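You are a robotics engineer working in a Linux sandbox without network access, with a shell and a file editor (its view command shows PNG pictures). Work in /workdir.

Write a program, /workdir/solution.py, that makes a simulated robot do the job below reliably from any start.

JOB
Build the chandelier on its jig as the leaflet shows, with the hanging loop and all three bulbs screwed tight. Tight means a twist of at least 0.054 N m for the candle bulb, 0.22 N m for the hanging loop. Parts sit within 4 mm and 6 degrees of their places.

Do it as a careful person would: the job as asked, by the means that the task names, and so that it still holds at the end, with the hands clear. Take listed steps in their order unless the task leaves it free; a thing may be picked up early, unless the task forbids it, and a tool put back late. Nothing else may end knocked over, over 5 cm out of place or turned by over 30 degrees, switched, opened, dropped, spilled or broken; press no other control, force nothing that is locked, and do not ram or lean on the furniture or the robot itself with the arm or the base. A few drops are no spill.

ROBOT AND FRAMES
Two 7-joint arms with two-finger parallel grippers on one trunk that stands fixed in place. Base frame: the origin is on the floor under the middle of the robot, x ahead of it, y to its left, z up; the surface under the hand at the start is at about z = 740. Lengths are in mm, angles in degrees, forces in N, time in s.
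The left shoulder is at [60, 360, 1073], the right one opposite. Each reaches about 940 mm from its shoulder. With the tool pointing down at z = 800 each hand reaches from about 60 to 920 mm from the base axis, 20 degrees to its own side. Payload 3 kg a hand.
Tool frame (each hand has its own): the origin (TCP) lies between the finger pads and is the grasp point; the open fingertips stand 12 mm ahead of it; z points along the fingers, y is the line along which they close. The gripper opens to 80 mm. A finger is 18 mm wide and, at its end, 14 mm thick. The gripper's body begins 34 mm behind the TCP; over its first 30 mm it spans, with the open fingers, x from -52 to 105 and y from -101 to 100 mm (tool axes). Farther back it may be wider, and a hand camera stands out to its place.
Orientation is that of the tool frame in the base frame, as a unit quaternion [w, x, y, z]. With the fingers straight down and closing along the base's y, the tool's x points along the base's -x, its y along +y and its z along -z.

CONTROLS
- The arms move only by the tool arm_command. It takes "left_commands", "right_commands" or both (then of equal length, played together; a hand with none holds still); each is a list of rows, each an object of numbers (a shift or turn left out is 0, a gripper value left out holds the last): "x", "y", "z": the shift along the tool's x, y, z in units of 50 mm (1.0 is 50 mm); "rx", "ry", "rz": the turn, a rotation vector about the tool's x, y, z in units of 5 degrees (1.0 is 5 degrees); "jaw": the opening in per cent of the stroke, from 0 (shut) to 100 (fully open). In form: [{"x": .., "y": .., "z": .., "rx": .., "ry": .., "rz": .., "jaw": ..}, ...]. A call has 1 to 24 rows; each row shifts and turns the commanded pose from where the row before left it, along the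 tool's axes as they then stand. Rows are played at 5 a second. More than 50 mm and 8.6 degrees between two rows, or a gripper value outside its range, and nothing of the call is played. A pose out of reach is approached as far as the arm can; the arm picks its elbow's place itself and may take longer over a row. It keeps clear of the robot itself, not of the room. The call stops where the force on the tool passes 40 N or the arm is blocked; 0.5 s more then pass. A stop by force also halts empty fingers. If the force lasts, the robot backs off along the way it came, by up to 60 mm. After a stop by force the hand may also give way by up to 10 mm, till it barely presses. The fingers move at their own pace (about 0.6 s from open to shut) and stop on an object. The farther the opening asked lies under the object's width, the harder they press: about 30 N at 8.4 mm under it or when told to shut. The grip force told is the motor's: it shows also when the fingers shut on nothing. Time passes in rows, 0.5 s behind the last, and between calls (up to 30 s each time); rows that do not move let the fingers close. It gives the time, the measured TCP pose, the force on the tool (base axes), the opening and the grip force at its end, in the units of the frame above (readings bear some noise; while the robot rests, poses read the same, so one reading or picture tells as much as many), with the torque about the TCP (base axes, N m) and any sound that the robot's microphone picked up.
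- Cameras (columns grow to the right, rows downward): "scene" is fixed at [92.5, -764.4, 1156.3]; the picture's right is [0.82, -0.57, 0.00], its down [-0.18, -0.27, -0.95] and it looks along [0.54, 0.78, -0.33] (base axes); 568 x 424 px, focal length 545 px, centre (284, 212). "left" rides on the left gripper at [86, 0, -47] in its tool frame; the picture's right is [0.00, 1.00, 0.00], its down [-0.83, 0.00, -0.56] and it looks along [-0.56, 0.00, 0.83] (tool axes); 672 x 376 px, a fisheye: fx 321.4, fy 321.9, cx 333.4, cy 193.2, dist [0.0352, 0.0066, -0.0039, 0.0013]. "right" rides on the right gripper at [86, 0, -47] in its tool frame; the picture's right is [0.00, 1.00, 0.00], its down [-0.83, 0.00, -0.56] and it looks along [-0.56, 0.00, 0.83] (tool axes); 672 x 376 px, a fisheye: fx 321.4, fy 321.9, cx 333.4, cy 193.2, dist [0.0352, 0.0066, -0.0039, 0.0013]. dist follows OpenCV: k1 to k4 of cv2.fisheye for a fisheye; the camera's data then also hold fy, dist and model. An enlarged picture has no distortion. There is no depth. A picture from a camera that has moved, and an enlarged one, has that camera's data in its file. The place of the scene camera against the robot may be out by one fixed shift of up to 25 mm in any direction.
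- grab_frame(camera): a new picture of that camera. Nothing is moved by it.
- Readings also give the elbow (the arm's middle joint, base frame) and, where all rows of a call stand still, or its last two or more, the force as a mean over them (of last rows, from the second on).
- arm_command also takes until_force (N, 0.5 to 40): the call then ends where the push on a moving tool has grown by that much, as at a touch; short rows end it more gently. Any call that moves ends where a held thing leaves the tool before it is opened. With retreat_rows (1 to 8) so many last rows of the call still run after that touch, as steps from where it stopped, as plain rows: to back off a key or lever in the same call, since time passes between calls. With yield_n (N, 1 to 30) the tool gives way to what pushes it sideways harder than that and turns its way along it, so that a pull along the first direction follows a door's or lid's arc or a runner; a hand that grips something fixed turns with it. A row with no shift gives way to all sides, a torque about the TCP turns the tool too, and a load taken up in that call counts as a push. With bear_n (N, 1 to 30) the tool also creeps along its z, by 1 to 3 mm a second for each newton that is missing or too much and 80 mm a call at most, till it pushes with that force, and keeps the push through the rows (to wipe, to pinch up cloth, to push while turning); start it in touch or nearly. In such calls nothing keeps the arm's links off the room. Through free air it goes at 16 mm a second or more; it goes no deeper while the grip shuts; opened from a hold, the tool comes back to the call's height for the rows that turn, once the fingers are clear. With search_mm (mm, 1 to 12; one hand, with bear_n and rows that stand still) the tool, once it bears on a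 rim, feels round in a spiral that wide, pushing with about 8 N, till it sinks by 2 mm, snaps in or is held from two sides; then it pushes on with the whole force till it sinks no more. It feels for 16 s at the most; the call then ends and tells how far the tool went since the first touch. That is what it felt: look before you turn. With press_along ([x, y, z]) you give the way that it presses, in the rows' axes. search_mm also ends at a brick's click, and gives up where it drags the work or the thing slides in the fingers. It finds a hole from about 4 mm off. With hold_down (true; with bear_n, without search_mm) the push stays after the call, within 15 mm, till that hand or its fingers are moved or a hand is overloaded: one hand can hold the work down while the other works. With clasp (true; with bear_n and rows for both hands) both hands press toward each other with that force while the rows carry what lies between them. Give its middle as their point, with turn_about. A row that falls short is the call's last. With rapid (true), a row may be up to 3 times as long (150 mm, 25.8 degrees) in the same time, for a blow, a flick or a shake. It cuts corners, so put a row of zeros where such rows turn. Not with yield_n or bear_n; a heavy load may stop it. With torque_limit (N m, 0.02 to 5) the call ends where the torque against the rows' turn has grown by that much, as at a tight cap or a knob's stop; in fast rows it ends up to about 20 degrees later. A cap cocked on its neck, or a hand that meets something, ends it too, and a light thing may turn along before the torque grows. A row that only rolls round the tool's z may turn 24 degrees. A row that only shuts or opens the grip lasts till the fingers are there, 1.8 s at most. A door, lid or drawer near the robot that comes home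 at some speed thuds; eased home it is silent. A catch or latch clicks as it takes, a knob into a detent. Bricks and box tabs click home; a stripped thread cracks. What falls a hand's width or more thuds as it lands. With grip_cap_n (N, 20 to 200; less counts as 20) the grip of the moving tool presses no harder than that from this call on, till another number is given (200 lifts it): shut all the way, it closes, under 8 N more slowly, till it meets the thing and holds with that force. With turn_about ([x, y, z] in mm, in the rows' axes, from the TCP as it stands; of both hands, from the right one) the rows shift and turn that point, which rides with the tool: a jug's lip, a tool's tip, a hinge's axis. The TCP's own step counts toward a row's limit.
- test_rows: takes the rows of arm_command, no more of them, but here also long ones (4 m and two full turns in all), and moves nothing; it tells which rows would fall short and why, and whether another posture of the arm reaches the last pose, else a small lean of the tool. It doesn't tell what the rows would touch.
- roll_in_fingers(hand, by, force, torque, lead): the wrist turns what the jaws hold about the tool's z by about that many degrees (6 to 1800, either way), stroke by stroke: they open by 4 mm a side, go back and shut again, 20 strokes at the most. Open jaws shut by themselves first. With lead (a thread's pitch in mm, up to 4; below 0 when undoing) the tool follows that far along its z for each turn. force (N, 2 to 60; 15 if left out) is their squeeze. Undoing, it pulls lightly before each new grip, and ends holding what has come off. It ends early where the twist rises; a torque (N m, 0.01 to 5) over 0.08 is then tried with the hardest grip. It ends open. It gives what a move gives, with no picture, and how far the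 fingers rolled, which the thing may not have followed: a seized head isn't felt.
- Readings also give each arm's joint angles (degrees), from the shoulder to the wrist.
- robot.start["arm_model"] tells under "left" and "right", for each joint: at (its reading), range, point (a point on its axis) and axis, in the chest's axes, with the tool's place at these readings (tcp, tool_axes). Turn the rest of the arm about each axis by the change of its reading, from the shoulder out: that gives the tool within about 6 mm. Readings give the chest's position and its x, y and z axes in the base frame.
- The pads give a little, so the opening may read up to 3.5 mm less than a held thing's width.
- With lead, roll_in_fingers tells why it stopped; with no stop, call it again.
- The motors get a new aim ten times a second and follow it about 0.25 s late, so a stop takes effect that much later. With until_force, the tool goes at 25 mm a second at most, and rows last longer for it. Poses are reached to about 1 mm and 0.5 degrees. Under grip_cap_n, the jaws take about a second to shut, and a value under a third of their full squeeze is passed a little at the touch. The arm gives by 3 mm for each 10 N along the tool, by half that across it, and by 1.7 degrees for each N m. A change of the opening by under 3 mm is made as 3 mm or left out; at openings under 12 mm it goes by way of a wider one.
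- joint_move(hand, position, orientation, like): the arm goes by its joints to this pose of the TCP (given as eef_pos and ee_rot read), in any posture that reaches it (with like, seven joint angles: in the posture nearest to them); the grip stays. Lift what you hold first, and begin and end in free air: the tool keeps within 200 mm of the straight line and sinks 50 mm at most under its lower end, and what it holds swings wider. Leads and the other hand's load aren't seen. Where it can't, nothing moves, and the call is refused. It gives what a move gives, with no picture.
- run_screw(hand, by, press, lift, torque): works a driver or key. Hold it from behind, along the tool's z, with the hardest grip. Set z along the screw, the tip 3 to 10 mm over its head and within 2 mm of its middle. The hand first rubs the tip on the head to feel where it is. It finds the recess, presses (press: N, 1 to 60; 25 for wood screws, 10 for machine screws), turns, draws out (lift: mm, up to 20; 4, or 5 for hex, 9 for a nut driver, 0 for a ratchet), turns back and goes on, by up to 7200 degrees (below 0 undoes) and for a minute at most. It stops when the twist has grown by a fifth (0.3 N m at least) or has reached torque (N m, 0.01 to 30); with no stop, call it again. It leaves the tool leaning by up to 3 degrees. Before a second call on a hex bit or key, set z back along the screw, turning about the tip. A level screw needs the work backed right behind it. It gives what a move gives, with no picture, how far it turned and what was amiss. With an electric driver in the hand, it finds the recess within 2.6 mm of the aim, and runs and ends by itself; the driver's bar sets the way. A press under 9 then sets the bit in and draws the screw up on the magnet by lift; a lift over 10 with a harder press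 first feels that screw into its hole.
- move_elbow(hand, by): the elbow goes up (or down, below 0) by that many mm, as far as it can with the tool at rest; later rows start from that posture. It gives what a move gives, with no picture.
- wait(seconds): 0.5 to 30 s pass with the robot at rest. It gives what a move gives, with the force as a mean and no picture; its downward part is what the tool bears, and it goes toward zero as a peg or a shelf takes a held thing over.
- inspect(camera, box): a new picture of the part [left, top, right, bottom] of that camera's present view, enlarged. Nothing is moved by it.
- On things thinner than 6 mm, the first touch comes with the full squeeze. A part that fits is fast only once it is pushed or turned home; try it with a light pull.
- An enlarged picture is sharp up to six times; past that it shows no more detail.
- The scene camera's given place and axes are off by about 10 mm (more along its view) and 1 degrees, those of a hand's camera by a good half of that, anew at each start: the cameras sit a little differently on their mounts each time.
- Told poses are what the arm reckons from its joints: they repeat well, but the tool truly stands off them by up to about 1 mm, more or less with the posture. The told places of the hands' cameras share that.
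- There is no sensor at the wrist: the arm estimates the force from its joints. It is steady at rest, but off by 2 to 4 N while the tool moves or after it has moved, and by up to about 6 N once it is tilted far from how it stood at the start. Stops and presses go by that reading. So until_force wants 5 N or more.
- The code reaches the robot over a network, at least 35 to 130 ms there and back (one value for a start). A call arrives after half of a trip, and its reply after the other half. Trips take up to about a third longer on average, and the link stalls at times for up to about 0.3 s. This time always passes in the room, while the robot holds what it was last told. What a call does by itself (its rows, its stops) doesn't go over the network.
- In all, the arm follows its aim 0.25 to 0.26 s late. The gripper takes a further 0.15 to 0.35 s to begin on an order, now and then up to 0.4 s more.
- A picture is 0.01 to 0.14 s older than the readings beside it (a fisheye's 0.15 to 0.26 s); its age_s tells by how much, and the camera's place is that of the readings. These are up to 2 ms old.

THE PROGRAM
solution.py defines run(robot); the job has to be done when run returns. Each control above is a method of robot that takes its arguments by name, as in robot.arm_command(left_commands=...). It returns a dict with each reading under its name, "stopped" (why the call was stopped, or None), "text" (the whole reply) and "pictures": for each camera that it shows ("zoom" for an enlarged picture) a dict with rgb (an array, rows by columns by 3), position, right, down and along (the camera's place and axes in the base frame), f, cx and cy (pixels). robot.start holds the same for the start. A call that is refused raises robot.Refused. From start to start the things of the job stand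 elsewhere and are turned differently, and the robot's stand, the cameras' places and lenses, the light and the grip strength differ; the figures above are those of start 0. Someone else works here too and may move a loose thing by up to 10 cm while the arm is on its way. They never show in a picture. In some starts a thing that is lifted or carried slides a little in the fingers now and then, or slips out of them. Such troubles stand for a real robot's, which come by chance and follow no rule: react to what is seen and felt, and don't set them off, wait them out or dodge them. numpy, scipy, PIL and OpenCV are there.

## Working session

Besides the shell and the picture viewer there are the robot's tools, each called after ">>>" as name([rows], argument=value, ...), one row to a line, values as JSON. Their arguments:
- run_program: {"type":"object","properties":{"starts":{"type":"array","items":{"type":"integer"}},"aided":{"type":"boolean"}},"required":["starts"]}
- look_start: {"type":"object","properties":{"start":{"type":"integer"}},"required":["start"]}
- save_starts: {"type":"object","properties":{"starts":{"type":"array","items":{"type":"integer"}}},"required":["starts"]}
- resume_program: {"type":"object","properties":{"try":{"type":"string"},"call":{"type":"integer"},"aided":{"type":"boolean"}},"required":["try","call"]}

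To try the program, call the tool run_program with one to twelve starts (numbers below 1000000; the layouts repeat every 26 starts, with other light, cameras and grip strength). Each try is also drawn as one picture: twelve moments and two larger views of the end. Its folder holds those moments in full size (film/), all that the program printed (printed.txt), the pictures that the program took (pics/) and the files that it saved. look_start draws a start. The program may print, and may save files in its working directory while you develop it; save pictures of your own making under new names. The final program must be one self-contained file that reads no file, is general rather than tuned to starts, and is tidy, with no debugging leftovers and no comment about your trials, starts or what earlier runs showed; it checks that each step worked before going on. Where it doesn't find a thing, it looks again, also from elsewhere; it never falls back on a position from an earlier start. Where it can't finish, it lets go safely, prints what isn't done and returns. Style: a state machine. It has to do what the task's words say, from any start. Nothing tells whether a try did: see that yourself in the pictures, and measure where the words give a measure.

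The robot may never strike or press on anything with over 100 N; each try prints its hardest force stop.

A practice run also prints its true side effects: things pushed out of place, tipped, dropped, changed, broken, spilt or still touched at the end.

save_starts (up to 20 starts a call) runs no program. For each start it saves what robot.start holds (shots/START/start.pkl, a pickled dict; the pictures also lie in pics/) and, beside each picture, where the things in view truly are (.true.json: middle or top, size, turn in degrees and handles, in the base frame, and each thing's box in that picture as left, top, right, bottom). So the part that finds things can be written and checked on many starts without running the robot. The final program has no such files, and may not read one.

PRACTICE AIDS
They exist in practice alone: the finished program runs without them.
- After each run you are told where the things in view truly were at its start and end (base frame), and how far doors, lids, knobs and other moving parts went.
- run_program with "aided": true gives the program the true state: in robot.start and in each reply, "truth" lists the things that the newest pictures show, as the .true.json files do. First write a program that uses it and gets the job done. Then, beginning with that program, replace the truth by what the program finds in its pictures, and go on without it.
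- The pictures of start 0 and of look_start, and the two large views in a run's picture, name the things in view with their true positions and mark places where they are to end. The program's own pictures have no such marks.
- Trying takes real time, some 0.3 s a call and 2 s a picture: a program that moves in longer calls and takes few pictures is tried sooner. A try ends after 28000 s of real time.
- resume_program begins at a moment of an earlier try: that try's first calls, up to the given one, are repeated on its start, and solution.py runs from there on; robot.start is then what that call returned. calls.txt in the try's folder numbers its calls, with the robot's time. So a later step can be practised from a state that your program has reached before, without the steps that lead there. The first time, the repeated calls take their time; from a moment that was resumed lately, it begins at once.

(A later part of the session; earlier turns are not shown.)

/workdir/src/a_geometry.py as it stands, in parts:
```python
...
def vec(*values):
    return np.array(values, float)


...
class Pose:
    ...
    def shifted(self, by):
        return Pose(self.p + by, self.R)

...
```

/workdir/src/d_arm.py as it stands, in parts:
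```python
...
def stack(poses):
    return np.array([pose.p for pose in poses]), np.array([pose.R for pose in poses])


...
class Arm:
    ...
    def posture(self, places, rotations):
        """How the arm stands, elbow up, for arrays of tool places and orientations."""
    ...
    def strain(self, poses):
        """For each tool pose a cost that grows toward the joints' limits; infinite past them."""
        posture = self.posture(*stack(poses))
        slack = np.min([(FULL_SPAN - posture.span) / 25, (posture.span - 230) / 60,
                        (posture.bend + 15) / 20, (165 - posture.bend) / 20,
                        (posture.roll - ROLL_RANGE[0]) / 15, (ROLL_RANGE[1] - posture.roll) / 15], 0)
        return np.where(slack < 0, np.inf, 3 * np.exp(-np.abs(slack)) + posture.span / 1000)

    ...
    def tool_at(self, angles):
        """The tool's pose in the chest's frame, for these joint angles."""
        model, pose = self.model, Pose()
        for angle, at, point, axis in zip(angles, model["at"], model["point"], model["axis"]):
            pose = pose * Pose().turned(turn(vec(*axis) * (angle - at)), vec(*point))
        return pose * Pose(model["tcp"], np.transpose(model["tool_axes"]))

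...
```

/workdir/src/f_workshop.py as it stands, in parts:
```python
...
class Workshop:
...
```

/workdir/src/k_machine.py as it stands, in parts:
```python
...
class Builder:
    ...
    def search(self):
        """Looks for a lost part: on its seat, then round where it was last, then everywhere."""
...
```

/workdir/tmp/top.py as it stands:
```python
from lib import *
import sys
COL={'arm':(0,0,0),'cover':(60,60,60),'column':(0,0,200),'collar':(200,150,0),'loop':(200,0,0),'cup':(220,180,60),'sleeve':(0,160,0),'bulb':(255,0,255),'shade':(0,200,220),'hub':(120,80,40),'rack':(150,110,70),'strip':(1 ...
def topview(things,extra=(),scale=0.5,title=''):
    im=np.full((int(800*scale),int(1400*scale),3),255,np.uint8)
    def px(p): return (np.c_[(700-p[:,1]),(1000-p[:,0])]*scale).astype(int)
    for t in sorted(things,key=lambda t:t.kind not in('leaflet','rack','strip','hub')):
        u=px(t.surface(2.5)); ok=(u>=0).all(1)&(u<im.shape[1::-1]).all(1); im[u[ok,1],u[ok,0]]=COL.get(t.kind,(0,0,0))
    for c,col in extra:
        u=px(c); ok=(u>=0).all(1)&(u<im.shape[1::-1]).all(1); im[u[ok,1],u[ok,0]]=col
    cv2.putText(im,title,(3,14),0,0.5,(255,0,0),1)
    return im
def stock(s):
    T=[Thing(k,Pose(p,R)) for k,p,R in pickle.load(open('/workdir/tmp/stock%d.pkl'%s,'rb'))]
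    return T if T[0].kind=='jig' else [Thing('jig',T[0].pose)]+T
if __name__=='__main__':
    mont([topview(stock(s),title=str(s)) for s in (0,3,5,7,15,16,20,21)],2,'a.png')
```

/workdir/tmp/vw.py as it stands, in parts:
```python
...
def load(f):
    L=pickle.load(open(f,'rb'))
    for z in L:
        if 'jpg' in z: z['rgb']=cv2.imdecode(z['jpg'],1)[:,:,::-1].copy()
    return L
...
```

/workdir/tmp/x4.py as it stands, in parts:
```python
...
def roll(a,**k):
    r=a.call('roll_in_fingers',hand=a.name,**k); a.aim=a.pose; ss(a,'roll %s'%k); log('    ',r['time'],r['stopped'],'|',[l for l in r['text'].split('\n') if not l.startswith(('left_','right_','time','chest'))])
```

```bash
cd /workdir; cat src/k_machine.py; cat tmp/dev.py tmp/full.py tmp/cl.py tmp/sub.py
```

```text
# ---------------------------------------------------------------------------------------------
# The job
# ---------------------------------------------------------------------------------------------

class State(Enum):
    FIND_JIG = auto()
    CALIBRATE = auto()
    SURVEY = auto()
    PLAN = auto()
    FETCH = auto()
    HAND_OVER = auto()
    PUT_ASIDE = auto()
    INSERT = auto()
    SCREW = auto()
    RECOVER = auto()
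    PUT_BACK = auto()
    SEARCH = auto()
    FINISH = auto()
    GIVE_UP = auto()
    END = auto()


class Builder:
    """The state machine. Each state is the method of its name, which returns the next state."""
    SURVEYS = ((0, 180), (60, 150), (-60, 210))
    MOST_FAILURES, MOST_TRIES = 12, 3

    def __init__(self, robot):
        self.robot = robot
        self.shop = Workshop(robot)
        self.planner = Planner(self.shop)
        self.views = []
        self.seat = self.move = self.origin = self.lost = self.failed = self.trouble = None
        self.failures = self.tries = self.surveys = 0

    def run(self):
        state = State.FIND_JIG
        while state is not State.END:
            try:
                state = getattr(self, state.name.lower())()
            except (StepFailed, self.robot.Refused) as failure:
                self.failed, self.trouble = state, failure
                self.failures += 1
                state = State.RECOVER if self.failures < self.MOST_FAILURES else State.GIVE_UP
            except CannotFinish as reason:
                self.trouble, state = reason, State.GIVE_UP

    def holder(self):
        return next((arm for arm in self.shop.arms if arm.load), None)

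    def find_jig(self):
        find_jig(self.shop)
        return State.CALIBRATE

    def calibrate(self):
        for arm in self.shop.arms[::-1]:
            if not arm.calibrated:
                self.views += calibrate(self.shop, arm)
                self.views += overview(self.shop, arm, *self.SURVEYS[0])
        return State.SURVEY

    def survey(self):
        """Finds all parts that are not known; each further round looks from other places."""
        shop = self.shop
        if not self.views:
            for arm in shop.arms:
                self.views += overview(shop, arm, *self.SURVEYS[self.surveys])
        missing = take_stock(shop, self.views, bool(shop.seats or self.surveys))
        self.views, self.surveys = [], self.surveys + 1
        if missing and self.surveys < len(self.SURVEYS):
            return State.SURVEY
        if missing := [kind for kind in missing if kind not in FIXTURES]:
            raise CannotFinish("not found: " + ", ".join(missing))
        if not shop.seats:
            shop.lay_out()
        self.surveys = 0
        return State.PLAN

    def plan(self):
        self.seat, self.tries = self.shop.next_seat(), 0
        if self.seat is None:
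            return State.FINISH
        if self.seat.part:
            return State.SCREW
        self.move = self.planner.next_plan(self.seat)
        return State.FETCH

    def fetch(self):
        move = self.move
        move.arm.trying, self.origin = move.tool, move.part.pose
        fetch(self.shop, move)
        move.arm.trying = None
        return self.onward()

    def onward(self):
        if self.move.spot:
            return State.PUT_ASIDE
        return State.INSERT if self.holder() is self.move.placer else State.HAND_OVER

    def hand_over(self):
        hand_over(self.shop, self.move.arm, self.move.grip)
        return State.INSERT

    def put_aside(self):
        put_down(self.shop, self.move.arm, self.move.hold, [self.move.spot])
        return State.PLAN

    def insert(self):
        arm, part, seat = self.move.placer, self.move.part, self.seat
        insert(self.shop, arm, seat)
        if seat.thread:
            seat.part = part
            return State.SCREW
        let_go(self.shop, arm, part, opening_for(TOP_HOLDS[part.kind]))
        return self.confirm(arm, part)

    def screw(self):
        return self.confirm(screw_tight(self.shop, self.seat), self.seat.part)

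    def confirm(self, arm, part):
        check_seated(self.shop, arm, self.seat, part)
        self.seat.part, self.seat.done = part, True
        arm.trying, self.failures = None, 0
        return State.PLAN

    def take_note(self):
        """After a failed step: notes what the hands still hold, and what not to try again."""
        self.shop.arms[0].settle()
        if isinstance(self.trouble, PartLost):
            self.lost = self.trouble.part
        for arm in self.shop.arms:
            arm.aim = arm.pose
            if arm.load and not arm.holds():
                self.lost, arm.load.pose = arm.load, arm.pose * arm.grip
                arm.load = arm.grip = None
            if arm.trying and not self.lost:
                arm.failures.append(arm.trying)
            arm.trying = None

    def recover(self):
        self.take_note()
        if self.lost:
            return State.SEARCH
        if self.holder():
            self.tries += 1
            return self.onward() if self.tries < self.MOST_TRIES else State.PUT_BACK
        if self.failed in (State.FIND_JIG, State.CALIBRATE, State.SURVEY):
            return self.failed
        return State.PLAN

    def put_back(self):
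        shop, arm = self.shop, self.holder()
        part, hold, origin = arm.load, self.move.hold, self.origin
        if arm is not self.move.arm:
            hold, origin = TOP_HOLDS[part.kind], Pose(origin(part.shape.middle))
        spots = [spot for _, spot in self.planner.spots(part, origin)]
        put_down(shop, arm, hold, [origin] if part.kind == "arm" and origin is self.origin else spots)
        return State.PLAN

    def search(self):
        """Looks for a lost part: on its seat, then round where it was last, then everywhere."""
        shop, part, seat = self.shop, self.lost, self.seat
        place = vec(*part.pose(part.shape.middle)[:2], TABLE)
        if part in shop.things:
            shop.things.remove(part)
        shop.unseat(part)
        views = look_round(shop, place)
        self.lost = None
        if part.kind == seat.kind and (found := find_on_seat(shop, seat, views)):
            shop.things.append(found)
            if seat.thread or seat.bears(found.pose):
                seat.part, seat.done = found, not seat.thread
        check_neighbours(shop, views, place)
        missing = take_stock(shop, views, True, place)
        return State.SURVEY if set(missing) - set(FIXTURES) else State.PLAN

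    def finish(self):
        for arm in self.shop.arms:
            self.shop.park(arm)
        print("The chandelier is built.")
        return State.END

    def give_up(self):
        for _ in range(self.MOST_TRIES):
            try:
                self.take_note()
                if self.holder():
                    self.put_back()
                for arm in self.shop.arms:
                    self.shop.park(arm)
            except (StepFailed, self.robot.Refused) as failure:
                print(f"While stopping: {failure}.")
        undone = [seat.kind for seat in self.shop.seats if not seat.done] or ["everything"]
        print(f"Stopped: {self.trouble}. Not done: {', '.join(undone)}.")
        return State.END


def run(robot):
    Builder(robot).run()

# ---- development harness ----
import pickle, os, time, traceback, sys
np.set_printoptions(suppress=True, precision=1, linewidth=200)
LOG = open('dev.txt', 'w') if __name__ != 'offline' else sys.stdout
def log(*a):
    print(*a, file=LOG); LOG.flush()
COUNT = [0]
TRUTH = {}
class Spy:
    def __init__(s, robot):
        s.r = robot; s.start = robot.start; s.Refused = robot.Refused; s.calls = open('calls_dev.txt', 'w')
    def __getattr__(s, name):
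        def f(**k):
            t = time.time()
            try:
                r = getattr(s.r, name)(**k)
            except s.r.Refused as e:
                print('REFUSED', name, e, file=s.calls); s.calls.flush(); raise
            COUNT[0] += 1
            h = k.get('hand') or k.get('camera') or ('left' if 'left_commands' in k else 'right')
            o = {a: (len(b) if a.endswith('commands') else b) for a, b in k.items()}
            if h + '_eef_pos' in r and name not in ('inspect', 'grab_frame', 'test_rows'):
                print(COUNT[0], '%.1f' % r['time'], name, o, 'p', np.array(r[h + '_eef_pos']), 'F', np.array(r[h + '_force']), 'M', r[h + '_moment'], 'w', r[h + '_grip_width'], r[h + '_finger_force'], r['stopped'], 'q', np.array(r[h + '_joint angles']).round().astype(int).tolist(), 'e', np.array(r[h + '_elbow']).round().astype(int).tolist(),
                      '|', ' '.join(l for l in r['text'].split('\n') if not l.startswith(('left_', 'right_', 'time', 'chest'))) [:400], '%.1fs' % (time.time() - t), file=s.calls)
            else:
                print(COUNT[0], name, o, r['text'][:200].replace('\n', ' ') if name == 'test_rows' else '', '%.1fs' % (time.time() - t), file=s.calls)
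            s.calls.flush()
            if r.get('truth') is not None: TRUTH['now'] = r['truth']
            return r
        return f
_view = Arm.view
def _keep(self, data):
    v = _view(self, data)
    z = dict(data, hand=self.name, tool=(v.tool.p, v.tool.R), width=self.width, bias=self.bias, mount=(self.mount.p, self.mount.R), truth=TRUTH.get('now'), n=COUNT[0])
    z['jpg'] = cv2.imencode('.png', z.pop('rgb')[:, :, ::-1])[1]
    os.makedirs('v', exist_ok=True) if False else None
    pickle.dump(z, open('v%04d.pkl' % COUNT[0], 'wb'))
    v.n = COUNT[0]
    return v
Arm.view = _keep
_fit = fit_shape
FITS = []
def fit_shape(shape, views, guess, spread, frame=None, others=(), search=0.0):
    f = _fit(shape, views, guess, spread, frame, others, search)
    name = next((k for k, s in SHAPES.items() if s is shape), '?')
    ns = [getattr(v, 'n', 0) for v in views]
    log('   fit', name, ns, 'at', f.pose.p, 'd', f.pose.p - guess.p, 'r', turn_of(f.pose.R @ guess.R.T), 'score %.2f' % f.score)
    FITS.append((name, ns, (guess.p, guess.R), (f.pose.p, f.pose.R), f.score))
    pickle.dump(FITS, open('fits.pkl', 'wb'))
    return f
def _state(self):
    s=self.shop
    return dict(things=[(t.kind,t.pose.p,t.pose.R) for t in s.things],seats=[(s.things.index(x.part) if x.part in s.things else None,x.done) for x in s.seats],
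      arms=[((a.mount.p,a.mount.R),a.bias,a.parked,a.lane) for a in s.arms],area=s.area,call=COUNT[0]+BASE[0],start={k:v for k,v in START.items()})
BASE=[0]; START={}
def _wrap(name):
    f=getattr(Builder,name)
    def g(self):
        rd=self.shop.arms[0].readings
        if name=='plan':
            pickle.dump(_state(self),open('st%04d.pkl'%(COUNT[0]+BASE[0]),'wb'))
        log('##',name,'call',COUNT[0]+BASE[0],'t',rd['time'],self.seat.kind if self.seat else '',('TROUBLE: %s'%self.trouble)[:260] if name in('recover','give_up') else '')
        if name=='recover': print('R',COUNT[0]+BASE[0],self.failed.name,self.seat.kind if self.seat else '',str(self.trouble)[:60])
        r=f(self)
        if name=='plan' and r is State.FETCH:
            p=self.move; log('   PLAN',p.part.kind,p.part.pose.p,p.arm.name,'az %.0f tilt %.0f'%(bearing(p.tool.R[:,0]),angle_between(p.tool.axis,-UP)),p.hold,p.placer.name,p.spot.p if p.spot else 'seat','%.1f'%p.cost)
        if name=='calibrate':
            for a in self.shop.arms: log('CAL',a.name,a.mount.p,turn_of(a.mount.R).round(2).tolist(),a.bias,self.shop.jig.pose.p)
        if name=='survey' and not os.path.exists('stock.pkl'): pickle.dump([(t.kind,t.pose.p,t.pose.R) for t in self.shop.things],open('stock.pkl','wb'))
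        if name in('insert','screw','fetch','hand_over','put_aside'): tr(self.move.part.kind if self.move else self.seat.kind)
        return r
    setattr(Builder,name,g)
for _s in State:
    if _s is not State.END: _wrap(_s.name.lower())
def tr(name):
    t=TRUTH.get('now') or []
    t=t['things'] if isinstance(t,dict) else t
    if t: log('   truth',[(x['centre'],x['yaw'],x['tilt']) for x in t if name in x['name']])
def run(robot):
    spy=Spy(robot); st=None
    if 'arm_model' not in robot.start or 'left' not in robot.start.get('pictures',{}) or robot.start['time']>0:
        st=pickle.load(open(open('/workdir/tmp/resume.txt').read().strip(),'rb'))
        spy.start=dict(robot.start,**st['start']); BASE[0]=COUNT[0]=st['call']; BASE[0]=0
    START.update(arm_model=spy.start['arm_model'],pictures={h:dict(spy.start['pictures'][h],rgb=np.zeros((376,672,0),np.uint8)) for h in HANDS})
    b=Builder(spy); s=b.shop
    try:
        if st:
            s.things=[Thing(k,Pose(p,R)) for k,p,R in st['things']]; s.jig=s.of_kind('jig')[0]; s.lay_out(); s.area=st['area']
            for x,(i,d) in zip(s.seats,st['seats']): x.part,x.done=(None if i is None else s.things[i]),d
            for a,(m,bias,parked,lane) in zip(s.arms,st['arms']): a.mount,a.bias,a.parked,a.lane,a.calibrated=Pose(*m),bias,parked,lane,True; a.aim=a.pose
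            b.find_jig=lambda:State.PLAN
        b.run()
        log('## END',s.arms[0].readings['time'],time.process_time())
    except Exception: log(traceback.format_exc()); print('EXC')
import sys,re,glob
run=glob.glob('/workdir/runs/%s*'%sys.argv[1])[0] if '_' not in sys.argv[1] else '/workdir/runs/'+sys.argv[1].replace('_','_start')
a,b=int(sys.argv[2]),int(sys.argv[3])
for l in open(run+'/calls_dev.txt'):
    w=l.split()
    if not w[0].isdigit(): print(l[:150]); continue
    if a<=int(w[0])<=b:
        l=l.replace("'left_commands': ",'L').replace("'right_commands': ",'R').replace('arm_command ','').replace(' None |','|').replace("'",'')
        l=re.sub(r"\w+ joints allow a turn about the tools z of: \[[^\]]*\]",'',l)
        l=re.sub(r", press_along: \[[^\]]*\]",'',l); l=re.sub(r' +',' ',l); l=re.sub(r' \d+\.\ds$','',l.strip())
        l=l.replace('the force on the tool changed by as much as was asked','FORCE').replace('the torque grew by the amount asked','TORQUE')
        l=re.sub(r"stopped in row (\d+) \(\w+ hand\): ",r'@\1 ',l)
        if 'test_rows' in l and 'every row' in l: continue
        print(l[:int(sys.argv[4]) if len(sys.argv)>4 else 135])
def sub(f,a,b,n=1):
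    f=f if f.startswith('/') else '/workdir/src/'+f
    s=open(f).read(); assert s.count(a)>=1,(f,a); open(f,'w').write(s.replace(a,b) if n==0 else s.replace(a,b,n))
```

```bash
cd /workdir; ls runs | tail -8; grep -v "   fit" runs/034_start2/dev.txt | cut -c1-200 | head -60; ls runs/034_start2/st*.pkl; cat tmp/full.py | head -5; cat tmp/resume.txt
```

```text
030_start6
031_start0
032_start1
033_start0
034_start14
034_start17
034_start2
034_start3
## find_jig call 0 t 0.0  
## calibrate call 1 t 0.0  
CAL left [-0.1 -2.1 -9.5] [-0.04, -0.03, -0.34] [-1.2 -0.1  0.3] [560.4 -49.8 740. ]
CAL right [-0.4  5.  -4.5] [0.28, 0.08, -0.25] [ 0.   0.  -0.3] [560.4 -49.8 740. ]
## survey call 167 t 202.1  
## plan call 178 t 266.1  
   PLAN hub [560.4 -49.8 740. ] left az 0 tilt 0 Hold(height=195, width=10) left [ 399.9 -207.4  710. ] 13.5
## fetch call 178 t 266.1 arm 
   truth [([454.0, -28.0, 755.0], -17.0, 0)]
## put_aside call 191 t 286.0 arm 
   truth [([454.0, -28.0, 755.0], -17.0, 0)]
## plan call 201 t 299.3 arm 
   PLAN bulb [631.2 -12.6 760. ] right az 146 tilt 12 Hold(height=41, width=35) right [ 407.6 -401.5  760. ] 41.3
## fetch call 201 t 299.3 hub 
   truth [([639.0, -43.0, 791.0], -147.0, 98)]
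## put_aside call 223 t 333.0 hub 
   truth [([400.0, -436.0, 757.0], -178.0, 98)]
## plan call 234 t 348.5 hub 
   PLAN hub [ 398.9 -208.   709.7] left az -20 tilt 0 Hold(height=195, width=10) left seat 1.6
## fetch call 234 t 348.5 hub 
   truth [([454.0, -28.0, 755.0], -17.0, 0)]
## insert call 253 t 375.4 hub 
## recover call 273 t 446.5 hub TROUBLE: the hub does not go on
## insert call 274 t 447.6 hub 
## recover call 294 t 516.6 hub TROUBLE: the hub does not go on
## insert call 295 t 517.7 hub 
## recover call 315 t 586.4 hub TROUBLE: the hub does not go on
## put_back call 316 t 587.5 hub 
## plan call 326 t 601.1 hub 
   PLAN hub [ 391.6 -206.2  709.9] left az 13 tilt 0 Hold(height=195, width=10) left seat 1.6
## fetch call 326 t 601.1 hub 
## recover call 331 t 606.4 hub TROUBLE: the hub is not where it should be
## search call 332 t 607.7 hub 
## plan call 365 t 655.4 hub 
   PLAN hub [ 387.7 -206.2  709.5] left az 29 tilt 0 Hold(height=195, width=10) left seat 1.6
## fetch call 365 t 655.4 hub 
   truth [([454.0, -28.0, 755.0], -17.0, 0)]
## insert call 384 t 681.9 hub 
## recover call 403 t 751.4 hub TROUBLE: the hub does not go on
## insert call 404 t 752.4 hub 
## recover call 424 t 821.2 hub TROUBLE: the hub does not go on
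## insert call 425 t 822.3 hub 
## recover call 445 t 890.9 hub TROUBLE: the hub does not go on
## put_back call 446 t 892.0 hub 
## plan call 457 t 906.4 hub 
   PLAN hub [ 401.9 -209.5  709.4] left az 171 tilt 0 Hold(height=195, width=10) left seat 1.6
## fetch call 457 t 906.4 hub 
   truth [([454.0, -28.0, 755.0], -17.0, 0)]
## insert call 468 t 918.8 hub 
## recover call 488 t 990.5 hub TROUBLE: the hub does not go on
## insert call 489 t 991.6 hub 
## recover call 509 t 1060.7 hub TROUBLE: the hub does not go on
## insert call 510 t 1061.8 hub 
## recover call 530 t 1130.1 hub TROUBLE: the hub does not go on
## put_back call 531 t 1131.2 hub 
## plan call 541 t 1143.9 hub 
   PLAN hub [ 393.5 -199.2  710.1] left az 164 tilt 0 Hold(height=195, width=10) left seat 1.6
## fetch call 541 t 1143.9 hub 
   truth [([454.0, -28.0, 755.0], -17.0, 0)]
## insert call 552 t 1156.4 hub 
runs/034_start2/st0178.pkl
runs/034_start2/st0201.pkl
runs/034_start2/st0234.pkl
runs/034_start2/st0326.pkl
runs/034_start2/st0365.pkl
runs/034_start2/st0457.pkl
runs/034_start2/st0541.pkl
runs/034_start2/stock.pkl
def _state(self):
    s=self.shop
    return dict(things=[(t.kind,t.pose.p,t.pose.R) for t in s.things],seats=[(s.things.index(x.part) if x.part in s.things else None,x.done) for x in s.seats],
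      arms=[((a.mount.p,a.mount.R),a.bias,a.parked,a.lane) for a in s.arms],area=s.area,call=COUNT[0]+BASE[0],start={k:v for k,v in START.items()})
BASE=[0]; START={}cat: tmp/resume.txt: No such file or directory
```

```bash
cd /workdir; grep -v "   fit" runs/034_start14/dev.txt | cut -c1-220 | tail -32
```

```text
## fetch call 1104 t 1721.1 bulb 
   truth [([684.0, -52.0, 892.0], 85.0, 0)]
## hand_over call 1125 t 1751.1 bulb 
## recover call 1133 t 1765.6 bulb TROUBLE: the left arm did not get through: stopped in row 5 (left hand): the arm was blocked (hand on something outside); the commanded pose is now the measured one
## hand_over call 1134 t 1766.7 bulb 
   truth [([685.0, -53.0, 892.0], 85.0, 0)]
## insert call 1156 t 1793.3 bulb 
## recover call 1165 t 1793.3 bulb TROUBLE: no way for the left arm
## insert call 1166 t 1796.1 bulb 
## recover call 1175 t 1796.1 bulb TROUBLE: no way for the left arm
## put_back call 1176 t 1798.6 bulb 
## recover call 1185 t 1798.6 bulb TROUBLE: no way for the left arm
## put_back call 1186 t 1801.2 bulb 
## recover call 1195 t 1801.2 bulb TROUBLE: no way for the left arm
## put_back call 1196 t 1803.7 bulb 
## recover call 1205 t 1803.7 bulb TROUBLE: no way for the left arm
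## put_back call 1206 t 1806.3 bulb 
## recover call 1215 t 1806.3 bulb TROUBLE: no way for the left arm
## put_back call 1216 t 1808.9 bulb 
## recover call 1225 t 1808.9 bulb TROUBLE: no way for the left arm
## put_back call 1226 t 1811.4 bulb 
## recover call 1235 t 1811.4 bulb TROUBLE: no way for the left arm
## put_back call 1236 t 1814.0 bulb 
## recover call 1245 t 1814.0 bulb TROUBLE: no way for the left arm
## put_back call 1246 t 1816.6 bulb 
## recover call 1255 t 1816.6 bulb TROUBLE: no way for the left arm
## put_back call 1256 t 1819.1 bulb 
## give_up call 1265 t 1819.1 bulb TROUBLE: no way for the left arm
## put_back call 1266 t 1821.7 bulb 
## put_back call 1276 t 1824.2 bulb 
## put_back call 1286 t 1826.7 bulb 
## END 1826.7 98.805954011
```

```bash
cd /workdir/tmp; grep PLAN ../runs/034_start14/dev.txt | tail -4; python3 cl.py 034_14 1104 1160 260 | cut -c1-230
```

```text
   PLAN bulb [ 436.3 -469.8  759.6] right az -179 tilt 0 Hold(height=6, width=11) left seat 6.8
   PLAN bulb [ 656.4 -484.2  760.2] right az 4 tilt 0 Hold(height=6, width=11) left seat 6.9
   PLAN bulb [ 439.  -157.2  760.6] right az -109 tilt 15 Hold(height=42, width=32) right [ 376.6 -285.2  760. ] 10.9
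   PLAN bulb [ 378.1 -285.5  762.6] left az 131 tilt 0 Hold(height=6, width=11) right seat 3.9
1104 inspect {camera: right, box: [249, 145, 404, 332]}
1106 1724.4 {R11} p [ 400.5 -415.8 945.4] F [-0.3 -0.5 -0.7] M [-0.04, 0.0, 0.02] w 49.9 0.1 None q [-11, -21, 1, 161, 6, 45, -83] e [23, -351, 1397] |
1107 1727.0 {R10} p [ 398.1 -520.4 1078.2] F [-0.4 -0.3 2.5] M [0.03, -0.04, -0.04] w 49.9 0.1 None q [-32, -32, 6, 148, 4, 63, -28] e [-17, -301, 1385] |
1108 1728.1 joint_move {hand: right, like: [np.float64(-25.462639951910653), np.float64(-31.516278301524434), np.float64(1.5089583830557185e-24), np.float64(148.5293602203027), np.float64(0.2274536922172005), np.float64(62.5792661
1109 1729.9 {R6} p [ 399.9 -519.8 1078.6] F [-0.9 -0.3 1.6] M [-0.15, -0.35, -0.02] w 49.9 0.0 None q [-26, -31, 0, 148, 0, 63, -26] e [-22, -320, 1386] |
1110 1731.0 {L1} p [ 400.4 419.4 1080.9] F [ 0.6 -1.1 -0.8] M [-0.07, -0.28, 0.06] w 29.2 0.1 None q [-13, -37, 2, 152, 2, 65, -12] e [-61, 329, 1375] |
1112 1734.0 {L10} p [ 394. 196.3 1000.4] F [-0.5 0.2 0.3] M [-0.16, -0.24, 0.03] w 29.2 0.0 None q [5, -27, 21, 156, 12, 51, 1] e [-18, 337, 1389] |
1113 1735.2 joint_move {hand: left, like: [np.float64(15.644882378984285), np.float64(-25.81779334533733), np.float64(10.7), np.float64(155.8023747300407), np.float64(6.186501998967819), np.float64(50.13404674137649), np.float64(5
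1114 1736.3 joint_move {hand: left, like: [np.float64(26.053011922863544), np.float64(-25.414946549824734), np.float64(9.915827592979419e-23), np.float64(155.8690593787979), np.float64(0.14505370940394502), np.float64(49.889624150
1115 1738.9 {L10} p [386. -82.6 892.1] F [-0.7 0.4 -0.7] M [-0.22, -0.17, 0.11] w 29.2 0.0 None q [39, 16, 15, 127, -7, 38, 24] e [175, 241, 1354] |
1116 1741.4 {L9} p [ 381.5 -291.7 886.8] F [-0.4 0. 0.5] M [-0.27, -0.27, 0.18] w 29.2 0.0 None q [51, 45, 17, 82, -14, 56, 22] e [216, 129, 1243] |
1117 1742.6 joint_move {hand: left, like: [np.float64(63.82723353728421), np.float64(43.25439212204388), np.float64(-7.336785071789916e-25), np.float64(81.88775521642762), np.float64(-0.06501113716531859), np.float64(54.8184159184
1118 1744.5 {L6} p [ 381.1 -291.6 806.8] F [ 0.6 -1. -0.1] M [0.01, -0.22, 0.04] w 29.2 0.0 None q [63, 51, 1, 81, -1, 48, 16] e [194, 95, 1209] |
1119 inspect {camera: left, box: [263, 190, 402, 366]}
1120 1745.7 {L1, until_force: 12} p [ 378.2 -287.5 801.8] F [ 1.3 -1.3 -0.8] M [0.17, -0.23, 0.09] w 29.2 0.0 None q [63, 50, 1, 83, -1, 46, 15] e [193, 96, 1211] |
1121 1746.5 {L1, until_force: 12} p [ 378.3 -288.1 796.4] F [ 0.1 -1.2 -0.6] M [0.05, -0.28, 0.07] w 29.2 0.0 None q [63, 51, 1, 82, -1, 47, 15] e [195, 94, 1206] |
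1122 1748.6 {L7, until_force: 8} p [ 378. -288. 763.] F [-1.8 -1. 0.5] M [0.02, -0.46, 0.18] w 29.2 0.0 None q [63, 55, 1, 80, -1, 45, 15] e [199, 87, 1186] |
1123 1749.8 {L1} p [ 378. -288. 762.9] F [-1. -1.4 0.2] M [0.05, -0.35, 0.2] w 9.4 34.2 None q [63, 55, 1, 80, -1, 45, 16] e [198, 87, 1186] |
1124 1751.1 {L3} p [ 377.6 -287.4 797.4] F [ 0.5 -0.8 -1.5] M [-0.01, -0.23, 0.03] w 9.4 34.3 None q [63, 51, 2, 82, -1, 47, 16] e [195, 95, 1208] |
1125 inspect {camera: left, box: [251, 298, 410, 376]}
1126 1752.2 {R1} p [ 399.9 -519.8 1078.6] F [-1.3 -2. 2.5] M [0.06, -0.32, 0.18] w 49.9 0.0 None q [-26, -31, 0, 148, 0, 63, -26] e [-22, -320, 1386] |
1128 1755.9 {L14} p [ 409.8 -126.5 929.7] F [ 0.7 -2. 0.4] M [0.05, -0.24, -0.1] w 9.4 34.2 None q [-18, 44, 72, 137, 23, -8, -79] e [310, 358, 1284] |
1129 1758.7 joint_move {hand: left, like: [np.float64(-16.71276690210123), np.float64(45.61235395778715), np.float64(57.67170214737109), np.float64(131.06545142322082), np.float64(-62.549607784822065), np.float64(-7.34259672061229
1130 1760.8 joint_move {hand: left, like: [np.float64(2.788146076024432), np.float64(36.80854008923415), np.float64(36.05), np.float64(116.68127167688094), np.float64(-105.02531841290825), np.float64(-21.653574936149962), np.float
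1131 1762.2 joint_move {hand: left, like: [np.float64(18.662459648281267), np.float64(31.832921955753957), np.float64(18.025), np.float64(118.34655865188466), np.float64(-92.66355060524012), np.float64(-30.37438962411957), np.floa
1132 1763.2 joint_move {hand: left, like: [np.float64(35.16303614808463), np.float64(30.471057843504983), np.float64(1.5246593050577406e-19), np.float64(118.32837028361871), np.float64(-86.9611831834796), np.float64(-37.8692158926
1133 1765.6 {L6} p [ 405.5 -123.9 879.2] F [ 1.5 -2.3 0.5] M [0.04, -0.22, -0.11] w 9.4 33.9 @5 the arm was blocked (hand on something outside); the commanded pose is now the measured one q [12, 39, 25, 124, -76, -27, 18] e [303, 
1134 1766.7 wait {seconds: 0.5} p [ 399.9 -519.7 1078.7] F [-0.5 -1.7 2.4] M [0.16, -0.12, 0.07] w 49.9 0.1 None q [-26, -31, 0, 148, 0, 63, -26] e [-23, -320, 1386] | hardest press of base, trunk or arm so far: 39 N stops so far:
1135 1767.6 {R1} p [ 399.9 -519.7 1078.6] F [-0.6 -1.7 2.5] M [0.16, -0.12, 0.06] w 49.9 0.1 None q [-26, -31, 0, 148, 0, 63, -26] e [-23, -320, 1386] | hardest press of base, trunk or arm so far: 39 N stops so far: 1
1137 1769.5 {L5} p [ 409.4 -125.8 928.6] F [ 1.9 -2.2 0.1] M [-0.02, -0.3, -0.27] w 9.4 34.0 None q [8, 35, 30, 118, -98, -25, 44] e [290, 286, 1292] | hardest press of base, trunk or arm so far: 39 N stops so far: 1
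1138 1770.8 joint_move {hand: left, like: [np.float64(21.548332076355326), np.float64(31.4792833327503), np.float64(14.8), np.float64(118.61126118752222), np.float64(-91.27054516708688), np.float64(-32.03539955096912), np.float64(
1139 1771.7 joint_move {hand: left, like: [np.float64(35.13031245574149), np.float64(30.57985543161212), np.float64(-4.0763460586613204e-21), np.float64(118.53393576771093), np.float64(-86.81417590324097), np.float64(-38.161932537
1140 1773.5 {L6} p [ 409.2 -126.5 850.8] F [ 1.2 -2.1 0.9] M [0.15, -0.28, -0.07] w 9.4 33.6 None q [10, 44, 27, 123, -72, -25, 11] e [321, 275, 1250] | hardest press of base, trunk or arm so far: 39 N stops so far: 1
1141 inspect {camera: left, box: [250, 297, 408, 376]}
1143 1776.4 {R9} p [ 404.9 -363.7 1007.5] F [-0.8 -2.4 1.9] M [0.15, -0.07, 0.08] w 49.9 0.0 None q [-1, -28, -11, 158, 24, 58, -74] e [-20, -375, 1389] | hardest press of base, trunk or arm so far: 39 N stops so far: 1
1144 1778.6 {R8} p [ 409. -230.8 937.2] F [-0.6 -1.7 2.5] M [-0.13, -0.25, 0.05] w 49.9 0.0 None q [24, -14, -21, 160, 64, 50, -136] e [72, -387, 1398] | hardest press of base, trunk or arm so far: 39 N stops so far: 1
1145 1779.7 joint_move {hand: right, like: [np.float64(13.750396201545893), np.float64(-12.958807383570429), np.float64(-10.35), np.float64(159.86082241863681), np.float64(65.36713562807785), np.float64(52.49929957471677), np.floa
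1146 1780.9 joint_move {hand: right, like: [np.float64(3.3753087559573522), np.float64(-12.686040115750906), np.float64(1.0985992510469899e-24), np.float64(159.65472203222188), np.float64(66.91549282858547), np.float64(54.46899430
1147 1782.7 {R6} p [ 409.3 -230.2 938. ] F [ 0.1 -1.1 0.5] M [-0.04, -0.07, -0.05] w 49.9 0.1 None q [5, -13, -2, 160, 67, 54, -138] e [70, -362, 1399] | hardest press of base, trunk or arm so far: 39 N stops so far: 1
1148 1784.0 {R3} p [ 409.2 -200.5 911.5] F [-0.9 -1.8 0.8] M [0.06, -0.06, -0.03] w 49.9 0.1 None q [9, -7, 1, 159, 75, 50, -142] e [100, -352, 1397] | hardest press of base, trunk or arm so far: 39 N stops so far: 1
1149 inspect {camera: right, box: [271, 153, 389, 299]}
1150 1785.2 {R1, until_force: 12} p [ 409.3 -194.7 902.5] F [-0.1 -1.6 2.8] M [-0.26, -0.08, 0.1] w 49.9 0.1 None q [10, -6, 1, 158, 77, 49, -144] e [111, -349, 1395] | hardest press of base, trunk or arm so far: 39 N stops so far
1151 1786.1 {R1, until_force: 12} p [ 410.1 -190.7 898.8] F [ 0. -2.1 1.8] M [-0.16, 0.12, 0.02] w 49.9 0.0 None q [10, -5, 2, 158, 78, 48, -144] e [115, -347, 1395] | hardest press of base, trunk or arm so far: 39 N stops so far:
1152 1788.6 {R9, until_force: 8} p [ 411.1 -158.6 871.4] F [-1.4 -0.3 1.6] M [-0.28, -0.07, -0.08] w 49.9 0.0 None q [13, 2, 5, 155, 86, 45, -149] e [148, -332, 1386] | hardest press of base, trunk or arm so far: 39 N stops so far
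1153 1790.0 {R1} p [ 410.2 -158.7 871.2] F [-3.4 -1.5 1.9] M [-0.22, -0.05, 0.03] w 31.1 34.2 None q [13, 2, 5, 155, 86, 45, -148] e [148, -332, 1386] | hardest press of base, trunk or arm so far: 39 N stops so far: 1
1154 1791.3 {L1} p [ 409.7 -126.7 850.6] F [ 1.8 -1.5 3. ] M [0.04, -0.23, -0.36] w 25.4 0.1 None q [10, 44, 27, 123, -72, -25, 12] e [321, 275, 1250] | hardest press of base, trunk or arm so far: 39 N stops so far: 1
1155 1793.3 {L7} p [409.3 -51.6 917. ] F [ 0.9 -2.4 0. ] M [0.07, -0.37, -0.16] w 25.4 0.2 None q [-8, 34, 37, 129, -96, -25, 32] e [294, 344, 1300] | hardest press of base, trunk or arm so far: 39 N stops so far: 1
1156 inspect {camera: right, box: [239, 221, 419, 376]}
1157 test_rows {L22} left hand would fall short: row 8, 9, 10, 11, 12, 13, 14, 15, 16, 17, 18 (row 8: joint 6, 7 at its end (1 is at the shoulder); short by 20.0 mm and 4.0 degrees; another posture of the arm reaches the
1158 test_rows {L13} left hand would fall short: row 6, 7, 8, 9, 10, 11, 12, 13 (row 6: joint 6, 7 at its end (1 is at the shoulder); short by 41.0 mm and 9.0 degrees; another posture of the arm reaches the last pose)
1159 test_rows {L17} left hand would fall short: row 5, 6, 7, 8, 9, 10, 11, 12, 13, 14, 15, 16, 17 (row 5: joint 5, 6, 7 at its end (1 is at the shoulder); short by 28.0 mm and 5.0 degrees; another posture of the arm reac
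1160 test_rows {L22} left hand would fall short: row 8, 9, 10, 11, 12, 13, 14, 15, 16, 17, 18 (row 8: joint 6, 7 at its end (1 is at the shoulder); short by 20.0 mm and 4.0 degrees; another posture of the arm reaches the
```

```bash
cd /workdir/tmp; cat > q1.py <<'E'
import re,glob,numpy as np
rows=[]
for f in sorted(glob.glob('/workdir/runs/03*/calls_dev.txt')):
    low=[]
    for l in open(f):
        m=re.search(r' q \[([^\]]*)\]',l)
        if m:
            q=list(map(int,m.group(1).split(',')))
            if q[5]<22: low.append((int(l.split()[0]),q[4],q[5]))
    print(f.split('/')[3],len(low),low[:3],min(low,key=lambda x:x[2]) if low else '')
E
python3 q1.py; cat lib.py | head -40; cat p1.py; python3 - <<'E'
import pickle
st=pickle.load(open('/workdir/runs/034_start14/st0178.pkl','rb')) if 0 else None
import glob
f=sorted(glob.glob('/workdir/runs/034_start14/st*.pkl'))[-1]; print(f)
st=pickle.load(open(f,'rb')); m=st['start']['arm_model']
print(m['left']['range'], m['right']['range'])
E
```

```text
032_start1 0 [] 
033_start0 0 [] 
034_start14 54 [(357, -1, 21), (359, -1, 20), (360, -1, 18)] (1139, -91, -33)
034_start17 50 [(368, -7, 21), (369, -8, 21), (370, -13, 18)] (402, 1, 4)
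034_start2 3 [(230, -30, 19), (231, -30, 18), (232, -30, 18)] (231, -30, 18)
034_start3 31 [(253, 92, 20), (255, 97, 20), (256, 98, 20)] (479, -25, -7)
import glob,pickle,time
exec(''.join(open(f).read() for f in sorted(glob.glob('/workdir/src/[a-y]_*.py'))))
np.set_printoptions(suppress=True,precision=2,linewidth=180)
from vw import load,mont
def mkview(z,cal=None):
    m=small_pose(np.zeros(6) if cal is None else cal[z['hand']])
    return View(z,m,Pose(*z['tool']),z['width'],np.zeros(3))
def overlay(v,items,size=None,gamma=0.7):
    im=(255*(v.rgb/255.)**gamma).astype(np.uint8)
    s=(size or im.shape[1])/im.shape[1]
    im=cv2.resize(im,None,fx=s,fy=s,interpolation=cv2.INTER_AREA if s<1 else cv2.INTER_CUBIC)
    for it in items:
        shape,pose=it[:2]
        pts,n=visible_outline(shape,pose,v,it[2] if len(it)>2 else (),1.5)
        for u in (v.project(pose(pts))+0.5)*s-0.5: cv2.circle(im,(int(round(u[0])),int(round(u[1]))),0,(255,0,255),-1); cv2.circle(im,(int(round(u[0]))+1,int(round(u[1]))),0,(255,0,255),-1)
    return im
def label(im,t): 
    im=np.ascontiguousarray(im); cv2.putText(im,t,(3,14),0,0.5,(255,255,0),1); return im
from top import *
import sys
class Fake: start=pickle.load(open('../shots/0/start.pkl','rb'))
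def describe(t): return 'az %.0f tilt %.0f'%(bearing(t.R[:,0]),angle_between(t.axis,-UP))
def sim(s,verbose=False):
    shop=Workshop(Fake); shop.things=stock(s); shop.jig=shop.things[0]; shop.lay_out(); P=Planner(shop); t0=time.time(); out=[]; worst=0
    if 1:
        while seat:=shop.next_seat():
            t=time.time()
            try: p=P.next_plan(seat)
            except CannotFinish as e:
                print(s,'FAIL',e,[(x.pose.p,bearing(x.pose.axis)) for x in shop.loose() if x.kind==seat.kind],seat.goal.p,' '.join(out),flush=True); return shop
            worst=max(worst,time.time()-t)
            if verbose: print('  ',p.part.kind,p.part.pose.p,p.arm.name,describe(p.tool),'->',p.placer.name,p.spot.p if p.spot else describe(P.scene([p.part],seat).seating(p.placer,p.grip).tool),'cost %.1f'%p.cost,'%.1fs'%(time.time()-t))
            tl=round(angle_between(p.tool.axis,-UP))
            shop.unseat(p.part)
            if p.spot: p.part.pose=p.spot; out.append('(%s%s%d:%d)'%(p.part.kind,p.arm.name[0].upper(),tl,p.cost))
            else: p.part.pose=seat.goal.shifted(-UP*seat.thread); seat.part=p.part; seat.done=True; out.append('%s%s%s:%d'%(p.part.kind[:3],p.arm.name[0].upper(),tl or '',p.cost))
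    print(s,'OK %.0fs worst %.0f'%(time.time()-t0,worst),' '.join(out),flush=True); return shop
if __name__=='__main__':
    for s in sys.argv[1:]: sim(int(s),len(sys.argv)==2)
/workdir/runs/034_start14/stock.pklTraceback (most recent call last):
  File "<stdin>", line 5, in <module>
TypeError: list indices must be integers or slices, not str
```

```bash
cd /workdir/tmp; cat top.py | head -30; cat > q2.py <<'E'
from top import *
import re
st=pickle.load(open(sorted(glob.glob('/workdir/runs/034_start14/st[0-9]*.pkl'))[-1],'rb')); m=st['start']['arm_model']
print(m['left']['range'], m['right']['range'])
class Fake: start=dict(pickle.load(open('../shots/14/start.pkl','rb')))
shop=Workshop(Fake)
for run in ('034_start14','034_start17','034_start3'):
  print(run)
  Fake.start=pickle.load(open('../shots/%s/start.pkl'%run[9:],'rb')); shop=Workshop(Fake); k=0
  for l in open('/workdir/runs/%s/calls_dev.txt'%run):
    mm=re.search(r' q \[([^\]]*)\]',l)
    if mm and 'wait' not in l:
        q=np.array(list(map(int,mm.group(1).split(','))))
        if q[5]<12:
            arm=shop.arms[0 if 'left' in l[:60] else 1]
            t=arm.tool_at(q).shifted(vec(0,0,1073))
            p=arm.posture(*stack([t])); k+=1
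            if k%2: print(l.split()[0],arm.name,t.p.round(),'axis',t.axis,q,'bend %.0f roll %.0f'%(p.bend[0],p.roll[0]),'strain %.1f'%arm.strain([t])[0])
E
python3 q2.py
```

```text
from lib import *
import sys
COL={'arm':(0,0,0),'cover':(60,60,60),'column':(0,0,200),'collar':(200,150,0),'loop':(200,0,0),'cup':(220,180,60),'sleeve':(0,160,0),'bulb':(255,0,255),'shade':(0,200,220),'hub':(120,80,40),'rack':(150,110,70),'strip':(170,130,90),'leaflet':(200,200,200)}
def topview(things,extra=(),scale=0.5,title=''):
    im=np.full((int(800*scale),int(1400*scale),3),255,np.uint8)
    def px(p): return (np.c_[(700-p[:,1]),(1000-p[:,0])]*scale).astype(int)
    for t in sorted(things,key=lambda t:t.kind not in('leaflet','rack','strip','hub')):
        u=px(t.surface(2.5)); ok=(u>=0).all(1)&(u<im.shape[1::-1]).all(1); im[u[ok,1],u[ok,0]]=COL.get(t.kind,(0,0,0))
    for c,col in extra:
        u=px(c); ok=(u>=0).all(1)&(u<im.shape[1::-1]).all(1); im[u[ok,1],u[ok,0]]=col
    cv2.putText(im,title,(3,14),0,0.5,(255,0,0),1)
    return im
def stock(s):
    T=[Thing(k,Pose(p,R)) for k,p,R in pickle.load(open('/workdir/tmp/stock%d.pkl'%s,'rb'))]
    return T if T[0].kind=='jig' else [Thing('jig',T[0].pose)]+T
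if __name__=='__main__':
    mont([topview(stock(s),title=str(s)) for s in (0,3,5,7,15,16,20,21)],2,'a.png')
[[-164.0, 164.0], [-99.0, 99.0], [-164.0, 164.0], [6.0, 174.0], [-164.0, 164.0], [-33.0, 179.0], [-209.0, 119.0]] [[-164.0, 164.0], [-99.0, 99.0], [-164.0, 164.0], [6.0, 174.0], [-164.0, 164.0], [-33.0, 179.0], [-209.0, 119.0]]
034_start14
385 right [ 378. -326.  800.] axis [ 0.  0. -1.] [  10    5   -3  169    3    6 -200] bend 6 roll -198 strain 2.7
388 right [ 381. -333.  790.] axis [ 0. -0. -1.] [   8    8   -2  168    4    4 -199] bend 4 roll -196 strain 2.5
390 right [ 373. -328.  751.] axis [-0.02 -0.   -1.  ] [   5   18   -2  166  -11   -3 -188] bend -3 roll -196 strain 2.2
784 right [ 438. -471.  794.] axis [ 0.  0. -1.] [-15  13  -1 156   2  11 -16] bend 11 roll -15 strain 1.1
786 right [ 440. -464.  756.] axis [ 0.  0. -1.] [-15  21   0 154   2   5 -16] bend 5 roll -15 strain 1.4
1087 right [ 422. -202.  800.] axis [ 0.07  0.25 -0.97] [  26   13    4  153   72   10 -111] bend 5 roll -78 strain 1.4
1090 right [ 429. -198.  796.] axis [ 0.1   0.25 -0.96] [  25   15    6  151   77    8 -116] bend 3 roll -79 strain 1.5
1092 right [ 428. -200.  754.] axis [ 0.09  0.24 -0.97] [  23   24    8  145   92    6 -133] bend 1 roll -91 strain 1.7
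1128 left [ 411. -125.  928.] axis [-0.   -0.75 -0.66] [-18  44  72 137  23  -8 -79] bend 28 roll -127 strain 0.8
1130 left [ 414. -124.  931.] axis [ 0.01 -0.75 -0.66] [   4   36   34  117 -103  -23   48] bend 28 roll -127 strain 0.8
1132 left [ 416. -126.  934.] axis [ 0.02 -0.76 -0.65] [ 22  31  14 118 -91 -32  43] bend 27 roll -128 strain 0.8
1137 left [ 408. -128.  928.] axis [-0.   -0.76 -0.65] [  8  35  30 118 -98 -25  44] bend 28 roll -128 strain 0.8
1139 left [ 413. -127.  935.] axis [ 0.01 -0.76 -0.65] [ 23  31  13 118 -91 -33  42] bend 28 roll -129 strain 0.8
1154 left [ 412. -124.  848.] axis [ 0.   -0.75 -0.66] [ 10  44  27 123 -72 -25  12] bend 29 roll -141 strain 0.8
034_start17
398 right [ 432. -447.  794.] axis [ 0.  0. -1.] [-13  12   0 158   1  10   6] bend 10 roll 6 strain 1.2
401 right [ 434. -454.  786.] axis [-0. -0. -1.] [-13  14  -1 157   0   9   6] bend 9 roll 6 strain 1.2
403 right [ 437. -448.  754.] axis [ 0.  0. -1.] [-13  21   0 155   1   4   6] bend 4 roll 7 strain 1.5
677 left [476. 260. 774.] axis [ 0. -0. -1.] [  8  20   4 149  -7  11 -61] bend 11 roll -66 strain 1.2
679 left [475. 259. 753.] axis [ 0. -0. -1.] [  9  24   3 148  -8   8 -60] bend 8 roll -66 strain 1.3
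707 left [406. 415. 783.] axis [-0.  0. -1.] [  -9   12    0  163    0    5 -189] bend 5 roll -189 strain 1.7
734 left [403. 313. 814.] axis [-0.   -0.01 -1.  ] [   8    4    0  165    2   11 -173] bend 11 roll -172 strain 2.0
736 left [406. 307. 783.] axis [-0.   -0.01 -1.  ] [   8   12    1  163    2    5 -173] bend 5 roll -172 strain 1.7
930 right [364. -56. 754.] axis [-0.01 -0.01 -1.  ] [ 39  24   4 147 -10  10  34] bend 10 roll 27 strain 1.2
1174 right [ 401. -271.  757.] axis [-0.04  0.01 -1.  ] [  13   18    2  160    4    4 -165] bend 4 roll -163 strain 1.5
1176 right [ 396. -272.  751.] axis [-0.05  0.   -1.  ] [  13   19    2  160    4    4 -165] bend 4 roll -163 strain 1.5
1186 right [ 440. -278.  797.] axis [ 0. -0. -1.] [  12   12    0  157   -1   11 -161] bend 11 roll -161 strain 1.1
1188 right [ 440. -276.  759.] axis [-0.  0. -1.] [  11   20    1  155   -1    5 -162] bend 5 roll -163 strain 1.4
034_start3
475 right [ 492. -278.  802.] axis [ 0.21 -0.04 -0.98] [ 25  17 -17 153 -25  -1  48] bend -1 roll 37 strain 1.8
478 right [ 492. -279.  792.] axis [ 0.2  -0.06 -0.98] [ 25  19 -17 152 -26  -1  48] bend -0 roll 37 strain 1.8
480 right [ 491. -282.  754.] axis [ 0.19 -0.05 -0.98] [ 26  27 -18 150 -25  -7  48] bend -5 roll 40 strain 2.2
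```

```bash
cd /workdir/tmp; grep -v "   fit" ../runs/034_start3/dev.txt | cut -c1-200 | grep -B6 -A22 -m1 TROUBLE; ls ../runs/034_start3/st0*.pkl | head -5
```

```text
   truth [([557.0, -182.0, 757.0], 34.0, 98)]
## plan call 259 t 397.7 arm 
   PLAN arm [668.9 402.2 748.2] left az -90 tilt 0 Hold(height=101, width=17) left seat 4.7
## fetch call 259 t 397.7 arm 
   truth [([717.0, 260.0, 803.0], -180.0, 0), ([717.0, 330.0, 803.0], -180.0, 0), ([717.0, 401.0, 838.0], -180.0, 0)]
## insert call 274 t 417.8 arm 
## recover call 274 t 417.8 arm TROUBLE: no way for the left arm
## insert call 275 t 419.6 arm 
## recover call 275 t 419.6 arm TROUBLE: no way for the left arm
## insert call 276 t 421.0 arm 
## recover call 276 t 421.0 arm TROUBLE: no way for the left arm
## put_back call 277 t 422.3 arm 
## plan call 286 t 433.1 arm 
   PLAN arm [668.9 262.4 748.3] left az 90 tilt 10 Hold(height=101, width=17) left seat 5.3
## fetch call 286 t 433.1 arm 
   truth [([718.0, 260.0, 839.0], 180.0, 0), ([717.0, 330.0, 803.0], -180.0, 0), ([717.0, 400.0, 803.0], -180.0, 0)]
## insert call 300 t 452.7 arm 
   truth [([738.0, 50.0, 818.0], 0.0, 1), ([717.0, 330.0, 803.0], -180.0, 0), ([717.0, 400.0, 803.0], -180.0, 0)]
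## plan call 315 t 473.8 arm 
   PLAN arm [668.7 332.1 748.3] left az 90 tilt 0 Hold(height=101, width=17) left seat 2.2
## fetch call 315 t 473.8 arm 
   truth [([738.0, 50.0, 818.0], 0.0, 1), ([718.0, 330.0, 839.0], -180.0, 1), ([717.0, 400.0, 803.0], -180.0, 0)]
## insert call 330 t 493.9 arm 
   truth [([738.0, 50.0, 818.0], 0.0, 1), ([621.0, -17.0, 818.0], -120.0, 1), ([717.0, 400.0, 803.0], -180.0, 0)]
## plan call 345 t 514.0 arm 
   PLAN arm [669.3 401.7 747.3] left az 90 tilt 0 Hold(height=101, width=17) left seat 2.2
## fetch call 345 t 514.0 arm 
   truth [([738.0, 50.0, 818.0], 0.0, 1), ([621.0, -17.0, 818.0], -120.0, 1), ([718.0, 399.0, 839.0], -180.0, 0)]
## insert call 358 t 530.7 arm 
../runs/034_start3/st0178.pkl
../runs/034_start3/st0205.pkl
../runs/034_start3/st0234.pkl
../runs/034_start3/st0259.pkl
../runs/034_start3/st0286.pkl
```

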